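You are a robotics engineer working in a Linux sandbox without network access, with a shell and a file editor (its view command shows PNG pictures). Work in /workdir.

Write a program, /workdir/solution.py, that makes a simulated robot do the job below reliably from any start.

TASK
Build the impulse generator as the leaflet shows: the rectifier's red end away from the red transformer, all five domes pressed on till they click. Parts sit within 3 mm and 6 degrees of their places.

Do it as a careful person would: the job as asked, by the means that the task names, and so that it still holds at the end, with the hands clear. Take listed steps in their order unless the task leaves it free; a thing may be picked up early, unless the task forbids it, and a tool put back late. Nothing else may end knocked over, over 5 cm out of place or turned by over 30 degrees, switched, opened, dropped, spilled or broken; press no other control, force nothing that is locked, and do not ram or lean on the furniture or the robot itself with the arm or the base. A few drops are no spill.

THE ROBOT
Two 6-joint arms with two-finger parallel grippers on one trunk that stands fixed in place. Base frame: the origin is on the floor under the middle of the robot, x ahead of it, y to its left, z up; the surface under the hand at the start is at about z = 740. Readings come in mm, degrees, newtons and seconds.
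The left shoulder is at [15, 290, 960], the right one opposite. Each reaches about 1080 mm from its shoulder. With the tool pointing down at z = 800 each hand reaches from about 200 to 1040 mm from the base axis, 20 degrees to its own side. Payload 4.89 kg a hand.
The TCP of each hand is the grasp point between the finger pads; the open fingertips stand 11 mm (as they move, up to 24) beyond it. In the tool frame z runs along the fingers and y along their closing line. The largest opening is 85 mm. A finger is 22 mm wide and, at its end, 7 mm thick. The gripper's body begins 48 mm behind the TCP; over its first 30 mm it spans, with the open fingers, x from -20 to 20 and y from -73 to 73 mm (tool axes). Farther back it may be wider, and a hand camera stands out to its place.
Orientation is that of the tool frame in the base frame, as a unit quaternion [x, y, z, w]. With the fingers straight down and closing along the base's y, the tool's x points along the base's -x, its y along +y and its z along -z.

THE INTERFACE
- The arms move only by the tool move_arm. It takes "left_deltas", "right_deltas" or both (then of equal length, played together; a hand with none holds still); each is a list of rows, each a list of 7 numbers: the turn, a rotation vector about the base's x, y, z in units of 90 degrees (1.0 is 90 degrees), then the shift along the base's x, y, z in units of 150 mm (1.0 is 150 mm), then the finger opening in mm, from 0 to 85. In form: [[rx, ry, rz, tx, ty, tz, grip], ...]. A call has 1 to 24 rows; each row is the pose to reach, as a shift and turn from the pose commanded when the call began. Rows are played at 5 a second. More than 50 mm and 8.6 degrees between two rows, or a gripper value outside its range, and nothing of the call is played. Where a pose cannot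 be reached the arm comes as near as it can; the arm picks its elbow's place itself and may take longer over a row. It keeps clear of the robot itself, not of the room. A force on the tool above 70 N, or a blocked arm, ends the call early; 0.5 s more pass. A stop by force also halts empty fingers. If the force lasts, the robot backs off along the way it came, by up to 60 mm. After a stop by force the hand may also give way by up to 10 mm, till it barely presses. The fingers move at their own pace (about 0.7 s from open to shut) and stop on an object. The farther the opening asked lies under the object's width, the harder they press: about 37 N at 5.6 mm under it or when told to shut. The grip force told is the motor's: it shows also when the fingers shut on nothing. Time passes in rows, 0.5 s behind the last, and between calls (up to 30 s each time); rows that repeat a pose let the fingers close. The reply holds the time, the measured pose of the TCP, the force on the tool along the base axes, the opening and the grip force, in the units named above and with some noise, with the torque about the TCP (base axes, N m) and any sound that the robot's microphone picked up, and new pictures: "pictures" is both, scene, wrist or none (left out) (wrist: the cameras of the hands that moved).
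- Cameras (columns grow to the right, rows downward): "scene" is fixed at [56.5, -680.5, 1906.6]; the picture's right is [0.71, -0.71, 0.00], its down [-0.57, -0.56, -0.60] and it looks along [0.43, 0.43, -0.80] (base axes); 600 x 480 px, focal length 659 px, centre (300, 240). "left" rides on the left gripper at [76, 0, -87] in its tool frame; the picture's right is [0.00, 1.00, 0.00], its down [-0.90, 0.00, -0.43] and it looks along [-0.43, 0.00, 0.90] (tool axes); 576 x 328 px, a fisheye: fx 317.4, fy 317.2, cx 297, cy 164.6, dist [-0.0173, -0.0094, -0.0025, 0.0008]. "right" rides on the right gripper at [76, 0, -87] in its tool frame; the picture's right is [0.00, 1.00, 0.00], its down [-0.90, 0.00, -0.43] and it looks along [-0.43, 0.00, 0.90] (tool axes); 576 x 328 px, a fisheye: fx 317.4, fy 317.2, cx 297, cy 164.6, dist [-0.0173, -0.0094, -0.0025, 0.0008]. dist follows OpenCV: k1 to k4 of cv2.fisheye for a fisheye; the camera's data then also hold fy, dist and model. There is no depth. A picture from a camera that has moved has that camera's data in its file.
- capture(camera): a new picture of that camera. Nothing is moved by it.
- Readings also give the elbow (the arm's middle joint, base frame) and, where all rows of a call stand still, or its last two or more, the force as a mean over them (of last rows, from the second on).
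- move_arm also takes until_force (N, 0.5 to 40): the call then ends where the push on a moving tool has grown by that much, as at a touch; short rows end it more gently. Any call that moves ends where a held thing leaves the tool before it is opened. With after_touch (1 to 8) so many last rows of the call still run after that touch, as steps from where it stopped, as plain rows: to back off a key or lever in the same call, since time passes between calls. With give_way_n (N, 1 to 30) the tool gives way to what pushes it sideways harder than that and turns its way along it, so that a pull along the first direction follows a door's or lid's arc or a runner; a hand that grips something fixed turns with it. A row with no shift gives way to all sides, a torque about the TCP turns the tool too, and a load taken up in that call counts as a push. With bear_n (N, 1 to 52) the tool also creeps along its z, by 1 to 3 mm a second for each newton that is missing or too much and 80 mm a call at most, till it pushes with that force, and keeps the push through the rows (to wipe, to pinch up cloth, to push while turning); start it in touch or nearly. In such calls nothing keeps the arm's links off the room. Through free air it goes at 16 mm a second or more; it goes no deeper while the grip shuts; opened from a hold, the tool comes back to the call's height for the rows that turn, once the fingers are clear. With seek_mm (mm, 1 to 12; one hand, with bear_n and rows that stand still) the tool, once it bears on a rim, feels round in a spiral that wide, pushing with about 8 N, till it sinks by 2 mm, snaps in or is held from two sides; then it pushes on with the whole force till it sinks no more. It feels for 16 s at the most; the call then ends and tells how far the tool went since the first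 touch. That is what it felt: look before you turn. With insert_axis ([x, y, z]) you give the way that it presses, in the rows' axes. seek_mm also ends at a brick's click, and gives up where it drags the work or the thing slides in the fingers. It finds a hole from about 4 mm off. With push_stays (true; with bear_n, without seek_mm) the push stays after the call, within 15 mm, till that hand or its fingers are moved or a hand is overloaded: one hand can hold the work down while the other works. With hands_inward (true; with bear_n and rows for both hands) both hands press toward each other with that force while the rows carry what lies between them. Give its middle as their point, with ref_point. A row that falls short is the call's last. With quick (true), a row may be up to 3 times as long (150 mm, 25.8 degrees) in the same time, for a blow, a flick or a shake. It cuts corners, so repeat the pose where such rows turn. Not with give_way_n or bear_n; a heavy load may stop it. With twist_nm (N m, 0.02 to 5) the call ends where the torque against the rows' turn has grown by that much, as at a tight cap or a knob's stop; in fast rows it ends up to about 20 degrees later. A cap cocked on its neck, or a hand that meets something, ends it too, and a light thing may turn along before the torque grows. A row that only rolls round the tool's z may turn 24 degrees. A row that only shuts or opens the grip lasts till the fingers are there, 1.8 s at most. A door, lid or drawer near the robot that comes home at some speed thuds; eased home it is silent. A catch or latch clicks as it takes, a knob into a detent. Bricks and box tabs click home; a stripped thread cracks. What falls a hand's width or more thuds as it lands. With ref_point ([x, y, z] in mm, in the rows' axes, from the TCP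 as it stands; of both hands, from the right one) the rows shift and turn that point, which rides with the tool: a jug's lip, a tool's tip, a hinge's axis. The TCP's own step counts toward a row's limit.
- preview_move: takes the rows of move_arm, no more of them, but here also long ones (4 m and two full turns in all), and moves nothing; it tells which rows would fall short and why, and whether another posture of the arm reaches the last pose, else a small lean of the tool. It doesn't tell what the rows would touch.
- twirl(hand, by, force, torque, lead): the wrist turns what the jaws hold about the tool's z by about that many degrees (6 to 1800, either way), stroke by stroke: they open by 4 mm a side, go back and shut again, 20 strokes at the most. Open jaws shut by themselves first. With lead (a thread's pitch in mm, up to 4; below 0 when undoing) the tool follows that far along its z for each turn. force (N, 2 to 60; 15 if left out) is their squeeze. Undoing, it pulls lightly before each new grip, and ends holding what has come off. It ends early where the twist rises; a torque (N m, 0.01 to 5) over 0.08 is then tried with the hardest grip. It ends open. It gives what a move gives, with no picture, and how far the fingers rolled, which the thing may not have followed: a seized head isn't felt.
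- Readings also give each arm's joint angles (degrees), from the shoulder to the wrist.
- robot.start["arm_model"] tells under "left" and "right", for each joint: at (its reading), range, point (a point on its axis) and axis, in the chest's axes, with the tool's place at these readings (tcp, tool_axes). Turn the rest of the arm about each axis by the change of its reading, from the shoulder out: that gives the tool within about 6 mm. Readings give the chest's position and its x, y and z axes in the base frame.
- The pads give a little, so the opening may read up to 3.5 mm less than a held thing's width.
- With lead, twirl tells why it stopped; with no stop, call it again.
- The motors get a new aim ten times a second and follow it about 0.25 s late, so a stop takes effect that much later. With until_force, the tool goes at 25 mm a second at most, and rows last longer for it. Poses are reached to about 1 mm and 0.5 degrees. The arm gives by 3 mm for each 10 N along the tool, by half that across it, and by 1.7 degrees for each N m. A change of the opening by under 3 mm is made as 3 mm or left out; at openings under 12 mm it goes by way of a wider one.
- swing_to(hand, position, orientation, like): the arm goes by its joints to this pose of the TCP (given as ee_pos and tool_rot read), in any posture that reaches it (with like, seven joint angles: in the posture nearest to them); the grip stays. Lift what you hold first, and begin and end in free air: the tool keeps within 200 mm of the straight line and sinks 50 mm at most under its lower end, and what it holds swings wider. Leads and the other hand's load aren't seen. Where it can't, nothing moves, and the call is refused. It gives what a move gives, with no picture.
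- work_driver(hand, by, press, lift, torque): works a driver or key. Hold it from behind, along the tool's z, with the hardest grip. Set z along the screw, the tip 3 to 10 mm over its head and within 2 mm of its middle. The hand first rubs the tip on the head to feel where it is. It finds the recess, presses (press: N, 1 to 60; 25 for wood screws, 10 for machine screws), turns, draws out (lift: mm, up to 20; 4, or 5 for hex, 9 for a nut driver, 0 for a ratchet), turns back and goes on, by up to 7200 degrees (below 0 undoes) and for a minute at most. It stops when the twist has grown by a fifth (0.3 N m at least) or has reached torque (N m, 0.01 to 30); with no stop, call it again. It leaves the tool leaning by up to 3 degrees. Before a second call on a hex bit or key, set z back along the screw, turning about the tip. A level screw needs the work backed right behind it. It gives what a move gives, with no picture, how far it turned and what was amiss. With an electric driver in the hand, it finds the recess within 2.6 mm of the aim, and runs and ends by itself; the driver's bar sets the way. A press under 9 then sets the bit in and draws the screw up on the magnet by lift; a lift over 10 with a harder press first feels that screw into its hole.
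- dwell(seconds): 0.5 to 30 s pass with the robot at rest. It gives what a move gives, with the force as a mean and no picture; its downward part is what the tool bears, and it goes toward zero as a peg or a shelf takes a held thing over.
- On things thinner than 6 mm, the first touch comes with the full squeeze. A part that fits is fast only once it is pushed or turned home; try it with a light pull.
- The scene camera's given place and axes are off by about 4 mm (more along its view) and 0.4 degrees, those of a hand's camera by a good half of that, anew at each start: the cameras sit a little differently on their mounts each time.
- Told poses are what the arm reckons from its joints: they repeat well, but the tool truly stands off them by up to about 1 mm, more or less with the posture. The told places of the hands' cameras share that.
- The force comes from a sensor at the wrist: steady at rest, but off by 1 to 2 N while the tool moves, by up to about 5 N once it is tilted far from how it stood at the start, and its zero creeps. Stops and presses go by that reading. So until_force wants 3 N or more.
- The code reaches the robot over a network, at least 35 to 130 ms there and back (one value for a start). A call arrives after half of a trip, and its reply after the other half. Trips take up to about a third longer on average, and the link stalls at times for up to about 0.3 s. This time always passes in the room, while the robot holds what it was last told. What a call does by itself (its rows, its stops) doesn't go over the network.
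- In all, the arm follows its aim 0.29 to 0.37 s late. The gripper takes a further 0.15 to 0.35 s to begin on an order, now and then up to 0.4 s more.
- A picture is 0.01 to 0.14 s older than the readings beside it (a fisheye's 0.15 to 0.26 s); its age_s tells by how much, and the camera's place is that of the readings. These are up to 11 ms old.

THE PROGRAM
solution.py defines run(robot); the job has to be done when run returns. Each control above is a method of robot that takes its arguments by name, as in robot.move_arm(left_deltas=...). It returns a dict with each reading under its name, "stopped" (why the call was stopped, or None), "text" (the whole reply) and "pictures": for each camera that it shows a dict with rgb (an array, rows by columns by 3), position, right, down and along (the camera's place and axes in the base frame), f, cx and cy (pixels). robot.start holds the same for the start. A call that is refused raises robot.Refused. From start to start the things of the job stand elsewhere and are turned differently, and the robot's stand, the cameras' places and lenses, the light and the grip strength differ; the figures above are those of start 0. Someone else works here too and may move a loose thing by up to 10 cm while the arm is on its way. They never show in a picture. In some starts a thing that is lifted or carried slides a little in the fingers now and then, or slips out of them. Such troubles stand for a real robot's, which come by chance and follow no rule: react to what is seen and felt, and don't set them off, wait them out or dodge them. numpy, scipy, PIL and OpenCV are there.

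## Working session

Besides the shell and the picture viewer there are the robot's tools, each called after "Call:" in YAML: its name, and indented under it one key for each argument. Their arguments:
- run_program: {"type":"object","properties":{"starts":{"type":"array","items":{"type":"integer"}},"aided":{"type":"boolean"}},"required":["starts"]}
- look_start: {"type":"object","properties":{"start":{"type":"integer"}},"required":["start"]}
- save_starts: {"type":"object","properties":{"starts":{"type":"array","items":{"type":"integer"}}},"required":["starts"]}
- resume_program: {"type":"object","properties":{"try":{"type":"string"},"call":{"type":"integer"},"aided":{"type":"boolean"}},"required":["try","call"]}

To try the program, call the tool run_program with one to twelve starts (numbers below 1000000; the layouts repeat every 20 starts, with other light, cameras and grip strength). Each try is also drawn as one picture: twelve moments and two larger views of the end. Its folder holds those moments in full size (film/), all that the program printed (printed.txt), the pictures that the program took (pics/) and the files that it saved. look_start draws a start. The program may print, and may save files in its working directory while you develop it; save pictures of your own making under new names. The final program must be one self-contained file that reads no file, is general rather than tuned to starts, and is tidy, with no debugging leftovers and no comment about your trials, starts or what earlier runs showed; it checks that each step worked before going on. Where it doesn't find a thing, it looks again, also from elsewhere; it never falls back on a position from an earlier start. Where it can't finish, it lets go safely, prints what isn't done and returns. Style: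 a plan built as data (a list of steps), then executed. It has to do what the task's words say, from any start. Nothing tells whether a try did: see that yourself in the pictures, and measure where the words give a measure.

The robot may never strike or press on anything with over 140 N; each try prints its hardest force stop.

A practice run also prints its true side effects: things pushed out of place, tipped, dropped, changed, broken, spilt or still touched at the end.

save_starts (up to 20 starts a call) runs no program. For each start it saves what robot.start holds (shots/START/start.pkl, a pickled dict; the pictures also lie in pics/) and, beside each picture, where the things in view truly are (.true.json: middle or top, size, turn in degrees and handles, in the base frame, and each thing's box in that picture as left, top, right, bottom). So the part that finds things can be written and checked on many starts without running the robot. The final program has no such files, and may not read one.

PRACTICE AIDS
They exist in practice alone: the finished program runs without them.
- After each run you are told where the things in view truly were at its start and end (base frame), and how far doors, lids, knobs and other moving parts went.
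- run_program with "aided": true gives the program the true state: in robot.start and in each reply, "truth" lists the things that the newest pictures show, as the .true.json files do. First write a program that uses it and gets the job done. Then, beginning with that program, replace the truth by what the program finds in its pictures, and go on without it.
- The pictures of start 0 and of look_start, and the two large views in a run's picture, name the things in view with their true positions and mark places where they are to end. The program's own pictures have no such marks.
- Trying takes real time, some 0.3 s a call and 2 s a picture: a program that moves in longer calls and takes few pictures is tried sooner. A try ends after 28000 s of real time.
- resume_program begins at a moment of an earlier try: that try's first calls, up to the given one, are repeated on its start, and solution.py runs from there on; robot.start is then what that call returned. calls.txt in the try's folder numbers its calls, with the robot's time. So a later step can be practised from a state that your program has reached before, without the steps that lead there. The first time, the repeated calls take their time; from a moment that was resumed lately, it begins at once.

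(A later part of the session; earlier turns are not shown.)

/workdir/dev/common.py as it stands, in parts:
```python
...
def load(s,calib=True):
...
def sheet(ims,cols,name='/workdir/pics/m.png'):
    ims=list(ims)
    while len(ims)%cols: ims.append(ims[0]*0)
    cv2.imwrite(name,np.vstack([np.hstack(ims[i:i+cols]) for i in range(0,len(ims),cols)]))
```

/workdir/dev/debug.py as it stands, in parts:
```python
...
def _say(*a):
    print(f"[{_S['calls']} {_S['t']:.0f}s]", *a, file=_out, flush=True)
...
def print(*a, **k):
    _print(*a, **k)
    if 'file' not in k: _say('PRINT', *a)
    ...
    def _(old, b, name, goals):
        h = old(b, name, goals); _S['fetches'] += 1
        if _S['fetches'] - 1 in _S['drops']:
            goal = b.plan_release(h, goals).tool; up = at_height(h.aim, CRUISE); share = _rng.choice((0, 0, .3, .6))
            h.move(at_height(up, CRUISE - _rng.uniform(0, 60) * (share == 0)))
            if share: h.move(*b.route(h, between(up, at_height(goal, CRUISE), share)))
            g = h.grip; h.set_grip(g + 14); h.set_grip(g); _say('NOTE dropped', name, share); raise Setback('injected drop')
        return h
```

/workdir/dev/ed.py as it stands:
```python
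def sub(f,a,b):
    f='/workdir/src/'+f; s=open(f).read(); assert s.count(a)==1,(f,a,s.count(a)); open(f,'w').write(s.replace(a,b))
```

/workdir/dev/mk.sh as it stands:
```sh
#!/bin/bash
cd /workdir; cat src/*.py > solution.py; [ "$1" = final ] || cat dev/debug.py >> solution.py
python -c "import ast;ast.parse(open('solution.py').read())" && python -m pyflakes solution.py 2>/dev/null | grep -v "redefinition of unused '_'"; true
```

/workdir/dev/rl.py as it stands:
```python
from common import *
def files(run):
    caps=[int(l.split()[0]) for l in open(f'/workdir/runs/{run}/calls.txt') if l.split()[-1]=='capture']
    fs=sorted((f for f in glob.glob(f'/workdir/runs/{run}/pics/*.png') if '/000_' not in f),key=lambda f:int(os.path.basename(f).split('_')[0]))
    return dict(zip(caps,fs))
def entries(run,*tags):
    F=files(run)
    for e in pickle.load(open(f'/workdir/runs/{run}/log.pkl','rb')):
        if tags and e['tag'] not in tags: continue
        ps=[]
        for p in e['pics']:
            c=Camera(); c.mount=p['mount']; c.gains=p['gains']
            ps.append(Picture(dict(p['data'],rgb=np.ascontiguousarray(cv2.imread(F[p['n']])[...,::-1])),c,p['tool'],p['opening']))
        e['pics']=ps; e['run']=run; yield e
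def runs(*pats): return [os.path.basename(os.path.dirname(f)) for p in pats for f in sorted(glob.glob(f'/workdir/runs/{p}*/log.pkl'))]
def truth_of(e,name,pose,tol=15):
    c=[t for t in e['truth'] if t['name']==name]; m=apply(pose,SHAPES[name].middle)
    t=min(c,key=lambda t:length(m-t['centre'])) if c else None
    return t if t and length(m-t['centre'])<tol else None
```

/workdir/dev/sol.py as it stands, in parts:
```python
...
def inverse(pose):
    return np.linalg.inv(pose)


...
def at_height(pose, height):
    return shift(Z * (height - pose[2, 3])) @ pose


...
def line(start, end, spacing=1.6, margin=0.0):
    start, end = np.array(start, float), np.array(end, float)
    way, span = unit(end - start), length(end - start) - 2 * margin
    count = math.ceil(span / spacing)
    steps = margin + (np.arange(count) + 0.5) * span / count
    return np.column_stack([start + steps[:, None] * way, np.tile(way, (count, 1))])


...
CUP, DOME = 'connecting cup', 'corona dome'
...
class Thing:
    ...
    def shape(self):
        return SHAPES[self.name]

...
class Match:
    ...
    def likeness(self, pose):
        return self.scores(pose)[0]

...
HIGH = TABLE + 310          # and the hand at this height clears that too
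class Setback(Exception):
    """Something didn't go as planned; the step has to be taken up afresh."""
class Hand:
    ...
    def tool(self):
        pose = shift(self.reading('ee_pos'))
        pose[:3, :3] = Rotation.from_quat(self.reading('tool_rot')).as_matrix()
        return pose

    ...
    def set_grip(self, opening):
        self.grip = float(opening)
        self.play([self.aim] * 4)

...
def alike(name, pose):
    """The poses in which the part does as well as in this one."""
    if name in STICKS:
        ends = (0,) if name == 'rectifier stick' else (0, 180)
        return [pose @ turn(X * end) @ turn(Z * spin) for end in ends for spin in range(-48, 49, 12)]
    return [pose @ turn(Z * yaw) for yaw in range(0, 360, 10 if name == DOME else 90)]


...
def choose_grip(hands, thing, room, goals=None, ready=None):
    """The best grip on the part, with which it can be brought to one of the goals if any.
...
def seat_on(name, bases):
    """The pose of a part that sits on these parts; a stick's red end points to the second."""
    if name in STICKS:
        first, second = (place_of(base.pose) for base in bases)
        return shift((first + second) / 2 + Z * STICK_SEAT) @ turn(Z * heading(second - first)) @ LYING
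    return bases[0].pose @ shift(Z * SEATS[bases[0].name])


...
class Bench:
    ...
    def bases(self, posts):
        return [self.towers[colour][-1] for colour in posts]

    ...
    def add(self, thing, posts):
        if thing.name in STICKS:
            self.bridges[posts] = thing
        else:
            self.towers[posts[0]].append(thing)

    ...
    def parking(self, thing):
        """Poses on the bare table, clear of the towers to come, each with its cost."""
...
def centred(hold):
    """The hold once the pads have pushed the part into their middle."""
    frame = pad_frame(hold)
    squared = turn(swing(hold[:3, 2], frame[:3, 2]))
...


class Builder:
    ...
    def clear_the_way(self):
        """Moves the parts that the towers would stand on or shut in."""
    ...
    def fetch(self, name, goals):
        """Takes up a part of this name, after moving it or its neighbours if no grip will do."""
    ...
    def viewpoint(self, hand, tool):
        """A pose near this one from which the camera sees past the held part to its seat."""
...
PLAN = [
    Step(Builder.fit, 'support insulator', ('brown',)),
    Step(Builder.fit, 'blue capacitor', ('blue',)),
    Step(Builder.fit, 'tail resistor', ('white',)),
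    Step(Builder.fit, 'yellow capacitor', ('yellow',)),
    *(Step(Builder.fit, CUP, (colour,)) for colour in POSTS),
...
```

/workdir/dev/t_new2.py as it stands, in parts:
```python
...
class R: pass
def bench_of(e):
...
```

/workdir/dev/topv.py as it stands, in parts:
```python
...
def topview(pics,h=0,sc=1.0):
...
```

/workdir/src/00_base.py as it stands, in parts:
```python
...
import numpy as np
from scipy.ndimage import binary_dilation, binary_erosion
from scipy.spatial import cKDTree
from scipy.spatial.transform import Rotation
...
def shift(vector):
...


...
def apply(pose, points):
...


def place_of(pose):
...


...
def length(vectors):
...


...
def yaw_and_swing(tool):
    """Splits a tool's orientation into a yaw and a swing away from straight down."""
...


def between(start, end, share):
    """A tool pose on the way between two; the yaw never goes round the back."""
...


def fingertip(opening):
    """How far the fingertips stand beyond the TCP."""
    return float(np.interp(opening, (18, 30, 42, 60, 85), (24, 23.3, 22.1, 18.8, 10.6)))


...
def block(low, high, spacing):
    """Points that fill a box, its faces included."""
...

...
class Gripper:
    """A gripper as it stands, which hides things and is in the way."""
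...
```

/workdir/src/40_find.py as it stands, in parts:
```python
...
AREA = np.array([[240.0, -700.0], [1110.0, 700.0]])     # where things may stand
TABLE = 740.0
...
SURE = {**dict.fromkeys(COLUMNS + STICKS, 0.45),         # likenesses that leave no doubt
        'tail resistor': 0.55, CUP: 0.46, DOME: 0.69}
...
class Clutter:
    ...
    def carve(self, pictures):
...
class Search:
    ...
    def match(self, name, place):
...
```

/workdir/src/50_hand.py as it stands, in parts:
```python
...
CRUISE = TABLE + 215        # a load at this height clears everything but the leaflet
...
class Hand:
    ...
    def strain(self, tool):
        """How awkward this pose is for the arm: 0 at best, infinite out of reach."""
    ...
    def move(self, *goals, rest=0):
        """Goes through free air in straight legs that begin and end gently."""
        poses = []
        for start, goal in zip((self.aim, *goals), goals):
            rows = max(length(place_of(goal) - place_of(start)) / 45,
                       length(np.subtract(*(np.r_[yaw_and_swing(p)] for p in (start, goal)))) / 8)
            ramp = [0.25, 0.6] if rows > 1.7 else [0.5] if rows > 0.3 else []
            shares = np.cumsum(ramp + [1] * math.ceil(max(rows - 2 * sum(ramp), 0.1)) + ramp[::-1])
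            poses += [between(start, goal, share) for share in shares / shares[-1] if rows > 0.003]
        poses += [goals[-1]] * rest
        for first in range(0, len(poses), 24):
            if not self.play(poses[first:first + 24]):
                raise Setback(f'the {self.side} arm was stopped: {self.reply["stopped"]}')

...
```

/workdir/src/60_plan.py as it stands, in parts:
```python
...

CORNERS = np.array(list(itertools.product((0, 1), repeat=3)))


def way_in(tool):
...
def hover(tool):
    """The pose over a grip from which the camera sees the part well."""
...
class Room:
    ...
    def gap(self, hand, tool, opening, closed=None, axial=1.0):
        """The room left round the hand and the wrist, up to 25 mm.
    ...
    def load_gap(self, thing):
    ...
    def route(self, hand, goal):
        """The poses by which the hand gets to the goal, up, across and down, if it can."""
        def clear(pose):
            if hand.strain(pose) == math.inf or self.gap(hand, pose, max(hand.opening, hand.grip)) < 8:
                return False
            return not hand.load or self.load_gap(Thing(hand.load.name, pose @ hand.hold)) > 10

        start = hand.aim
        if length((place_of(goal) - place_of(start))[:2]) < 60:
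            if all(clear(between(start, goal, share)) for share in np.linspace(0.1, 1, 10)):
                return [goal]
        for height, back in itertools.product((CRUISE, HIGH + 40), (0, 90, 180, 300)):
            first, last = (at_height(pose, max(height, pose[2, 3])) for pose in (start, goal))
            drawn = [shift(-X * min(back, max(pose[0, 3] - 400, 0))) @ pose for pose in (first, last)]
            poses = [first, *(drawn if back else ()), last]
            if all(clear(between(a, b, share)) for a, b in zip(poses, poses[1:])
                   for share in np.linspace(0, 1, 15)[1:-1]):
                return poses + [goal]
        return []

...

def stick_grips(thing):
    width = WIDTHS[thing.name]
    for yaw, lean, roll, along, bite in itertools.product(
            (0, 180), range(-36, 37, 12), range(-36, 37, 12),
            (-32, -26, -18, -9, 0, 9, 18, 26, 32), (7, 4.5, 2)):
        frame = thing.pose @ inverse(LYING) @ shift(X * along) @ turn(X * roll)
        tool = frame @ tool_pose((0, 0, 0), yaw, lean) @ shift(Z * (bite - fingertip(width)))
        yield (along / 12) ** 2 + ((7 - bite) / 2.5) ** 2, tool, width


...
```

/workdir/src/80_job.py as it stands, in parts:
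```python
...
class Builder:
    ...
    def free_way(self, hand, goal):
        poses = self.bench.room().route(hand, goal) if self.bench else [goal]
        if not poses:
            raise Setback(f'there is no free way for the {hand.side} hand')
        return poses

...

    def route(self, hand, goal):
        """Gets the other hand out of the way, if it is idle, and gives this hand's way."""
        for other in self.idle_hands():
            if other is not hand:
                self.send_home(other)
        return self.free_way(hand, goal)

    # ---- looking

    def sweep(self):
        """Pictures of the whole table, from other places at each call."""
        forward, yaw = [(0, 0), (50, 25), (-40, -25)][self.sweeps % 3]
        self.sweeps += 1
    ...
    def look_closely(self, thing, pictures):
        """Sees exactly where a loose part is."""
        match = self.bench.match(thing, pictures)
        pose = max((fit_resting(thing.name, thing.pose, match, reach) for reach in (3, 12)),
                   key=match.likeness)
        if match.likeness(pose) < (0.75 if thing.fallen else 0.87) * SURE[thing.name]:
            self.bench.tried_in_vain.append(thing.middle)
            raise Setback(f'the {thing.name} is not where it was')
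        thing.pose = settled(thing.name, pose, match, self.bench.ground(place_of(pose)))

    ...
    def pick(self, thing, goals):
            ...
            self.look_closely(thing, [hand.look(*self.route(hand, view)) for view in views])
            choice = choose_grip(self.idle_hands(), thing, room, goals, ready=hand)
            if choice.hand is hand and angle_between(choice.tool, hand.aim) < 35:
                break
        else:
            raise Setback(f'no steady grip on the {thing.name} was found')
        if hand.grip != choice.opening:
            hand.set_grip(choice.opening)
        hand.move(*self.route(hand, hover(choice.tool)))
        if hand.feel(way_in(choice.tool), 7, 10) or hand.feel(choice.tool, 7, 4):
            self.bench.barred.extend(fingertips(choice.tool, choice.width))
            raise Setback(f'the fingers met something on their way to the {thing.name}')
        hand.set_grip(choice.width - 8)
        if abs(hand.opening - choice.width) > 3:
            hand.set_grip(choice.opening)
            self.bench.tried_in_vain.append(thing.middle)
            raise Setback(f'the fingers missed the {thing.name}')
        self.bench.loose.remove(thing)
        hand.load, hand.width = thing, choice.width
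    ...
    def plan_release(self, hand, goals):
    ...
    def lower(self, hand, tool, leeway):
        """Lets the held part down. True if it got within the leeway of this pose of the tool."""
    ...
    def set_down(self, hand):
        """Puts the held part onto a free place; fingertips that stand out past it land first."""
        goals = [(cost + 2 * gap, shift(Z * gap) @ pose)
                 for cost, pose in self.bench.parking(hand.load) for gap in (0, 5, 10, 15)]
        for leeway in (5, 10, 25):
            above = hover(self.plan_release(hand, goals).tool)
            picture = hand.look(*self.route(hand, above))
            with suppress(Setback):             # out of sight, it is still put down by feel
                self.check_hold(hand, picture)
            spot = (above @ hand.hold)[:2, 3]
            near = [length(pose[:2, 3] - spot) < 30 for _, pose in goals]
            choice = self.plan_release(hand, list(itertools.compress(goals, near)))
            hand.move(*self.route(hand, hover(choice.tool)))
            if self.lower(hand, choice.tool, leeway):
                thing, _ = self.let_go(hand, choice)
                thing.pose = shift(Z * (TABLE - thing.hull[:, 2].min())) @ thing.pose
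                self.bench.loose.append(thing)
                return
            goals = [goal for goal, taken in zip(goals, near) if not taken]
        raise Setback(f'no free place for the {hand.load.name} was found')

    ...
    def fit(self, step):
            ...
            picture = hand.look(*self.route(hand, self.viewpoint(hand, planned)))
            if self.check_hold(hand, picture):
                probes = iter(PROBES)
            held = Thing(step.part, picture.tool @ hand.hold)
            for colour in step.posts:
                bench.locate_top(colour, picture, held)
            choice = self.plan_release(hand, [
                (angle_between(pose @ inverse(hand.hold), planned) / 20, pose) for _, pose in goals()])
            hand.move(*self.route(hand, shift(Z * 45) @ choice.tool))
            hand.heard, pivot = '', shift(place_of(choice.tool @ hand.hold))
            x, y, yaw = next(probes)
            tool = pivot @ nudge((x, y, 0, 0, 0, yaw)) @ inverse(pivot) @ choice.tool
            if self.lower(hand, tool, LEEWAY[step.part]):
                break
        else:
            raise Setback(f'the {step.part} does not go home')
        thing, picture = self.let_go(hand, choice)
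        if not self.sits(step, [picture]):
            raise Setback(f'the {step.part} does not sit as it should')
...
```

```bash
cd /workdir; cp -r src dev/src_020; cd dev; cat > e1.py <<'EOF'
from ed import sub
sub('00_base.py', "from scipy.ndimage import binary_dilation, binary_erosion\n", "from scipy.ndimage import binary_dilation, binary_erosion, grey_dilation\n")
sub('60_plan.py', '''    def route(self, hand, goal):
        """The poses by which the hand gets to the goal, up, across and down, if it can."""
        def clear(pose):
            if hand.strain(pose) == math.inf or self.gap(hand, pose, max(hand.opening, hand.grip)) < 8:
                return False
            return not hand.load or self.load_gap(Thing(hand.load.name, pose @ hand.hold)) > 10

        start = hand.aim
        if length((place_of(goal) - place_of(start))[:2]) < 60:
            if all(clear(between(start, goal, share)) for share in np.linspace(0.1, 1, 10)):
                return [goal]
''', '''    def lets_pass(self, hand, pose):
        if hand.strain(pose) == math.inf or self.gap(hand, pose, max(hand.opening, hand.grip)) < 8:
            return False
        return not hand.load or self.load_gap(Thing(hand.load.name, pose @ hand.hold)) > 10

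    def route(self, hand, goal):
        """The poses by which the hand gets to the goal, up, across and down, if it can."""
        start = hand.aim
        if length((place_of(goal) - place_of(start))[:2]) < 70:
            if all(self.lets_pass(hand, between(start, goal, k / 10)) for k in range(1, 11)):
                return [goal]
''')
sub('60_plan.py', '''            if all(clear(between(a, b, share)) for a, b in zip(poses, poses[1:])
''', '''            if all(self.lets_pass(hand, between(a, b, share)) for a, b in zip(poses, poses[1:])
''')
sub('60_plan.py', '''def stick_grips(thing):
''', '''def height_map(points, low, high, floor):
    """The highest of the points over each tile of a rectangle."""
    heights = np.full(np.rint(np.subtract(high, low) / TILE).astype(int) + 1, floor)
    tiles = np.rint((points[:, :2] - low) / TILE).astype(int)
    inside = ((tiles >= 0) & (tiles < heights.shape)).all(1)
    np.maximum.at(heights, tuple(tiles[inside].T), points[inside, 2])
    return heights


def carrying_heights(hand, goal, room):
    """For each tile, how high the TCP has to be while the loaded hand turns toward the goal."""
    hull = np.vstack([Gripper(np.eye(4), hand.opening).hull, apply(hand.hold, hand.load.shape.hull)])
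    swept = [hull @ between(hand.aim, goal, share)[:3, :3].T for share in np.linspace(0, 1, 13)]
    depths = grey_dilation(height_map(-np.vstack(swept), (-150, -150), (150, 150), -1000.0), 5)
    return grey_dilation(height_map(room.points, *AREA, TABLE), structure=depths) + 35


def careful_way(hand, goal, room, table):
    """A slow, low way for a load that keeps off the table's edges, so that a fall is harmless."""
    start, heights = hand.aim, carrying_heights(hand, goal, room)
    shares = np.linspace(0, 1, 81)[:, None]
    ends = (1 - shares) * place_of(start)[:2] + shares * place_of(goal)[:2]
    curves = ends + 4 * shares * (1 - shares) * block((-200, -200), (200, 200), 20)[:, None]
    tiles = np.clip(np.rint((curves - AREA[0]) / TILE).astype(int), 0, np.subtract(heights.shape, 1))
    inward = np.minimum(curves - table[0], table[1] - curves).min(-1)
    needs = np.maximum(heights[tiles[..., 0], tiles[..., 1]], CRUISE * (inward < -25))
    risks = 1 + (needs - heights.min()) / 25 + (np.maximum(100 - inward, 0) / 40) ** 2
    best = (risks[:, 1:] * length(np.diff(curves, axis=1))).sum(1).argmin()
    curve, needs = curves[best], needs[best]
    needs[[0, -1]] = np.maximum(needs[[0, -1]], (start[2, 3], goal[2, 3]))
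    profile = (needs - 2 * np.maximum(length(curve - curve[:, None]) - 10, 0)).max(1)

    def pose(x, y, z, share):
        turned = between(start, goal, share)
        return shift((x, y, z) - place_of(turned)) @ turned

    knots = np.column_stack([curve, profile, shares])
    if not all(room.lets_pass(hand, pose(*knot)) for knot in knots[2::3]):
        return []
    knots = np.vstack([(*place_of(start), 0), knots, (*place_of(goal), 1)])
    steps = np.diff(knots, axis=0) * (1, 1, 1, turn_between(start, goal))
    rows = np.cumsum([0, *np.maximum(length(steps[:, :3]) / 13, steps[:, 3] / 2.3)])
    stops = np.linspace(0, rows[-1], math.ceil(rows[-1]) + 1)[1:]
    return [pose(*stop) for stop in zip(*(np.interp(stops, rows, column) for column in knots.T))]


def stick_grips(thing):
''')
sub('60_plan.py', '''CORNERS = np.array(list(itertools.product((0, 1), repeat=3)))
''', '''CORNERS = np.array(list(itertools.product((0, 1), repeat=3)))
TILE = 10.0
''')
sub('00_base.py', '''def fingertip(opening):
''', '''def turn_between(start, end):
    """How far the tool turns on that way."""
    return length(np.r_[yaw_and_swing(end)] - np.r_[yaw_and_swing(start)])


def fingertip(opening):
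''')
sub('50_hand.py', '''            rows = max(length(place_of(goal) - place_of(start)) / 45,
                       length(np.subtract(*(np.r_[yaw_and_swing(p)] for p in (start, goal)))) / 8)
''', '''            rows = max(length(place_of(goal) - place_of(start)) / 45, turn_between(start, goal) / 8)
''')
sub('80_job.py', '''        poses = self.bench.room().route(hand, goal) if self.bench else [goal]
        if not poses:
''', '''        if not self.bench:
            return [goal]
        room = self.bench.room()
        poses = room.route(hand, goal)
        if hand.load and len(poses) != 1:
            poses = careful_way(hand, goal, room, self.bench.table) or poses
        if not poses:
''')
sub('80_job.py', '''            above = hover(self.plan_release(hand, goals).tool)
''', '''            above = shift(Z * 45) @ self.plan_release(hand, goals).tool
''')
sub('80_job.py', '''            hand.move(*self.route(hand, hover(choice.tool)))
            if self.lower(hand, choice.tool, leeway):
''', '''            hand.move(*self.route(hand, shift(Z * 45) @ choice.tool))
            if self.lower(hand, choice.tool, leeway):
''')
sub('80_job.py', '''        if match.likeness(pose) < (0.75 if thing.fallen else 0.87) * SURE[thing.name]:
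''', '''        plain = thing.name in (CUP, DOME) and not thing.fallen
        if match.likeness(pose) < (0.87 if plain else 0.73) * SURE[thing.name]:
''')
EOF
python e1.py; cd ..; bash dev/mk.sh; cat dev/t_plan2.py | head -40; cat dev/common.py | head -40; cat dev/topv.py
```

```text
from common import *
class R: pass
for s in map(int,sys.argv[1].split(',')):
    r=R(); r.start=pickle.load(open(f'/workdir/shots/{s}/start.pkl','rb')); b=Builder(r); d=load(s); f=f'/workdir/dev/bench{s}.pkl'
    if not os.path.exists(f):
        pics=d['survey']+[e['pic'] for e in d['log'] if e['tag']=='calib']; v=Overview(pics); P=find_plate(v); P.pose=d['plate']
        B=Bench(P,find_table(v,P),find_leaflet(v),find_rack(v)); S=Search(pics,B); S.first_look(); S.accept(.72); B.loose=S.found
        pickle.dump(B,open(f,'wb'))
    B=b.bench=pickle.load(open(f,'rb'))
    for h in b.hands: h.aim=h.home
    out=[f'n{len(B.loose)}']; t0=time.process_time()
    def close(t):
        for e in d['log']:
            if e['tag']=='close' and e['thing']['name']==t.name and length(t.middle-e['thing']['centre'])<15:
                try: b.look_closely(t,[x['pic'] for x in d['log'] if x['tag']=='close' and x['thing']==e['thing']])
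                except Setback as x: out.append('[close]')
                break
    def pick(thing,goals):
        c=choose_grip(b.hands,thing,B.room([thing]),goals)
        if c.hand:
            close(thing); c=choose_grip(b.hands,thing,B.room([thing]),goals)
        if not c.hand: out.append(f'[no {thing.name[:4]}]'); return None
        h=c.hand; h.grip=c.opening; h.reply={**h.reply,f'{h.side}_grip_width':thing.width}
        B.loose.remove(thing); h.load,h.hold=thing,centred(inverse(c.tool)@thing.pose); h.aim=c.tool
        if c.cost>4: out.append(f'{thing.name[:4]}:{h.side[0]}{c.cost:.1f}')
        return h
    def rel(h,goals):
        c=b.plan_release(h,goals)
        if not B.room().route(h,hover(c.tool)): out.append('[noroute2]')
        t=h.load; t.pose=c.tool@h.hold; h.load=None; h.aim=h.home; return t
    def set_down(h): t=rel(h,B.parking(h.load)); B.loose.append(t); out.append(f'park-{t.name[:4]}')
    b.pick=pick; b.set_down=set_down
    try:
        b.clear_the_way(); out.append('|')
        for st in PLAN:
            if st.action is Builder.fit:
                g=[(0.,p) for p in alike(st.part,seat_on(st.part,B.bases(st.posts)))]
                h=b.fetch(st.part,g); B.add(rel(h,g),st.posts)
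    except Setback as x: out.append(f'FAIL {x}')
    print(s,f'{time.process_time()-t0:.0f}s',*out,flush=True)
import sys,glob,pickle,os,time,types
import numpy as np, cv2
src=''.join(open(f).read() for f in sorted(glob.glob('/workdir/src/*.py')))
if open('/workdir/dev/sol.py').read()!=src: open('/workdir/dev/sol.py','w').write(src)
os.environ['OMP_NUM_THREADS']='1'; cv2.setNumThreads(1); np.set_printoptions(suppress=True,linewidth=200)
sys.path.insert(0,'/workdir/dev')
from sol import *
def load(s,calib=True):
    f=[x for x in glob.glob(f'/workdir/runs/00[678]_start{s}/data.pkl')][0]
    d=pickle.load(open(f,'rb')); cams={k:Camera() for k in('left','right')}
    for e in d['log']: e['pic']=Picture(e['data'],cams[e['side']],e['tool'],e['opening'])
    for k,c in cams.items(): c.balance([e['pic'] for e in d['log'] if e['side']==k and e['tag']=='survey'])
    d['cams']=cams; d['survey']=[e['pic'] for e in d['log'] if e['tag']=='survey']
    if calib:
        c=pickle.load(open('/workdir/dev/calib.pkl','rb'))[s]
        d['plate']=c['plate']
        for k in cams: cams[k].mount=c[k]
    return d
def true_pose(t):
    c=np.array(t['centre'],float)
    if t['size'][0]>90:
        return shift(c)@turn(Z*t['yaw'])@turn(Y*90)
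    return shift((c[0],c[1],740))@turn(Z*t['yaw'])
def crop(pic,shape,pose,half=60,sc=3,text='',ctr=None):
    u0=pic.project(apply(pose,[0,0,(shape.top+shape.foot)/2]) if ctr is None else ctr); M=np.array([[sc,0,sc*(half-u0[0])],[0,sc,sc*(half-u0[1])]])
    im=cv2.warpAffine(np.ascontiguousarray(pic.data['rgb'][...,::-1]),M,(int(2*half*sc),)*2,flags=cv2.INTER_CUBIC)
    for u in pic.project(apply(pose,np.vstack([np.zeros((0,6))]+[c for _,c in Match(shape,[pic]).curves(pose)])[:,:3])):
        q=np.round((u-u0+half)*sc).astype(int)
        if 0<=q.min() and q.max()<len(im): im[q[1]:q[1]+2,q[0]:q[0]+2]=(255,0,255)
    cv2.putText(im,text,(3,12),0,.42,(0,255,255),1); return im
def sheet(ims,cols,name='/workdir/pics/m.png'):
    ims=list(ims)
    while len(ims)%cols: ims.append(ims[0]*0)
    cv2.imwrite(name,np.vstack([np.hstack(ims[i:i+cols]) for i in range(0,len(ims),cols)]))
from rl import *
def topview(pics,h=0,sc=1.0):
    xs=np.arange(1110,240,-1/sc); ys=np.arange(700,-700,-1/sc); P=np.stack(np.meshgrid(xs,ys,[740+h],indexing='ij'),-1)[:,:,0].reshape(-1,3)
    out=np.zeros((len(P),3),np.float32); w=np.zeros(len(P))
    for p in pics:
        st=unit(place_of(p.pose)-P)[:,2]; idx=np.flatnonzero(st>np.maximum(w,.55)); u=p.project(P[idx]); ok=p.shows(P[idx],u); idx=idx[ok]; u=u[ok]
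        out[idx]=p.data['rgb'][np.rint(u[:,1]).astype(int),np.rint(u[:,0]).astype(int)]; w[idx]=st[idx]
    return np.ascontiguousarray(out.reshape(len(xs),len(ys),3)[...,::-1].astype(np.uint8))
if __name__=='__main__':
    ims=[]
    for a in sys.argv[1:]:
        run,k=a.split(':'); e=list(entries(run,'stock'))[int(k)]; im=topview(e['pics'][:12],10,.8)
        q=lambda x,y:(int((700-y)*.8),int((1110-x)*.8))
        cv2.rectangle(im,q(*e['table'][0]),q(*e['table'][1]),(0,255,255),1)
        for n,p in e['loose']: cv2.circle(im,q(*Thing(n,p).middle[:2]),2,(255,0,255),-1)
        ims.append(im)
    sheet(ims,1)
```

```bash
cd /workdir/dev; cat > t_low.py <<'EOF'
from t_new2 import *
ims=[]
for run in runs(*sys.argv[1:]):
    e=next(entries(run,'stock')); B=bench_of(e); B.clutter.carve(e['pics']); B.loose=[Thing(*x) for x in e['loose']]
    r=R(); r.start=pickle.load(open('/workdir/shots/0/start.pkl','rb')); b=Builder(r); b.bench=B
    for h in b.hands: h.aim=h.home
    out=[]; ways=[]; t0=time.process_time(); tw=[0]
    def pick(thing,goals):
        c=choose_grip(b.hands,thing,B.room([thing]),goals)
        if not c.hand: out.append(f'[no {thing.name[:4]}]'); return None
        h=c.hand; h.grip=c.width-8; h.reply={**h.reply,f'{h.side}_grip_width':c.width}; h.width=c.width
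        B.loose.remove(thing); h.load,h.hold=thing,centred(inverse(c.tool)@thing.pose); h.aim=c.tool
        return h
    def rel(h,goals,view):
        c=b.plan_release(h,goals); g=b.viewpoint(h,c.tool) if view else shift(Z*45)@c.tool
        t=time.process_time(); w=careful_way(h,g,B.room(),B.table); tw[0]+=time.process_time()-t
        if w:
            P=np.array([place_of(p@h.hold) for p in w]); ways.append(P)
            ps=[h.aim]+w; assert max(length(place_of(a-b_)) for a,b_ in zip(ps,ps[1:]))<13.4 and max(turn_between(a,b_) for a,b_ in zip(ps,ps[1:]))<2.39 and np.abs(w[-1]-g).max()<1e-5
            out.append(f'{h.load.name[:3]}{len(w)}/{np.median(P[:,2])-740:.0f}')
        else: out.append(f'{h.load.name[:3]}:HIGH')
        t=h.load; t.pose=c.tool@h.hold; h.load=None; h.aim=h.home; return t
    def set_down(h): t=rel(h,B.parking(h.load),False); B.loose.append(t); out.append(f'park')
    b.pick=pick; b.set_down=set_down
    try:
        b.clear_the_way(); out.append('|')
        for st in PLAN:
            if st.action is Builder.fit:
                g=[(0.,p) for p in alike(st.part,seat_on(st.part,B.bases(st.posts)))]
                h=b.fetch(st.part,g); B.add(rel(h,g,True),st.posts)
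    except Setback as x: out.append(f'FAIL {x}')
    print(run,B.table.round().ravel(),f'{time.process_time()-t0:.0f}s {tw[0]:.1f}',*out,flush=True)
    im=topview(e['pics'][:12],10,.7); q=lambda x,y:(int((700-y)*.7),int((1110-x)*.7))
    for P in ways:
        for a,c in zip(P,P[1:]): cv2.line(im,q(*a[:2]),q(*c[:2]),tuple(int(k) for k in cv2.applyColorMap(np.uint8([[min(255,(c[2]-740)*1.2)]]),cv2.COLORMAP_JET)[0,0]),2)
    ims.append(im[130:,120:-120])
sheet(ims[:4],2)
EOF
timeout 560 python t_low.py 018
```

```text
018_start200 [ 480. -517. 1107.  338.] 17s 1.3 spa37/78 park | sup39/67 blu:HIGH tai45/69 yel49/60 con36/45 con36/112 con47/116 con57/100 con45/48 rec47/104 gre26/168 spa31/138 ora85/106 cor64/88 cor30/170 cor30/89 cor23/150 cor45/122
018_start201 [ 477. -568. 1107.  287.] 22s 1.3 ora52/78 park | sup19/49 blu79/70 tai44/66 yel35/65 con44/64 con36/114 con43/121 con39/98 con38/49 rec91/177 gre58/77 spa34/140 ora31/106 cor64/83 cor35/172 cor31/70 cor36/75 cor31/182
018_start202 [ 378. -523. 1107.  338.] 17s 1.3 rec51/78 park spa39/69 park | sup53/54 blu56/64 tai39/53 yel80/69 con34/82 con38/116 con39/138 con51/49 con42/50 rec23/108 gre:HIGH spa42/80 ora80/72 cor66/101 cor52/97 cor31/97 cor45/86 cor80/127
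018_start203 [ 330. -568. 1107.  281.] 25s 1.4 rec27/72 park gre76/72 park | sup33/61 blu59/70 tai28/66 yel34/49 con39/75 con30/108 con49/91 con55/49 con48/65 rec60/124 gre60/73 spa38/104 ora86/106 cor31/99 cor53/83 cor49/96 cor54/159 cor41/143
018_start209 [ 426. -571. 1107.  287.] 27s 1.4 ora39/67 park | sup13/55 blu66/62 tai41/65 yel33/61 con55/55 con35/95 con45/80 con39/69 con23/89 rec50/99 gre84/133 spa28/171 ora45/107 cor65/91 cor52/79 cor45/63 cor37/63 cor47/115
018_start212 [ 426. -418. 1107.  434.] 32s 1.5 ora34/77 park gre22/72 park spa46/71 park | sup20/61 blu34/49 tai48/66 yel36/61 con25/92 con34/93 con31/143 con49/75 con29/66 rec58/97 gre59/72 spa40/101 ora54/58 cor61/98 cor34/172 cor31/100 cor32/88 cor59/63
018_start215 [ 480. -517. 1107.  338.] 29s 1.4 gre62/72 park | sup34/42 blu:HIGH tai41/69 yel28/49 con32/35 con33/99 con28/149 con44/35 con42/49 rec43/181 gre71/94 spa41/182 ora80/73 cor65/82 cor55/63 cor33/79 cor34/82 cor57/63
018_start219 [ 531. -466. 1107.  386.] 30s 1.4 gre36/79 park spa22/71 park rec47/79 park | sup:HIGH blu58/93 tai36/57 yel34/55 con46/54 con28/149 con42/133 con57/53 con70/78 rec60/167 gre32/168 spa38/108 ora47/182 cor41/174 cor56/76 cor34/72 cor30/92 cor46/114
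```

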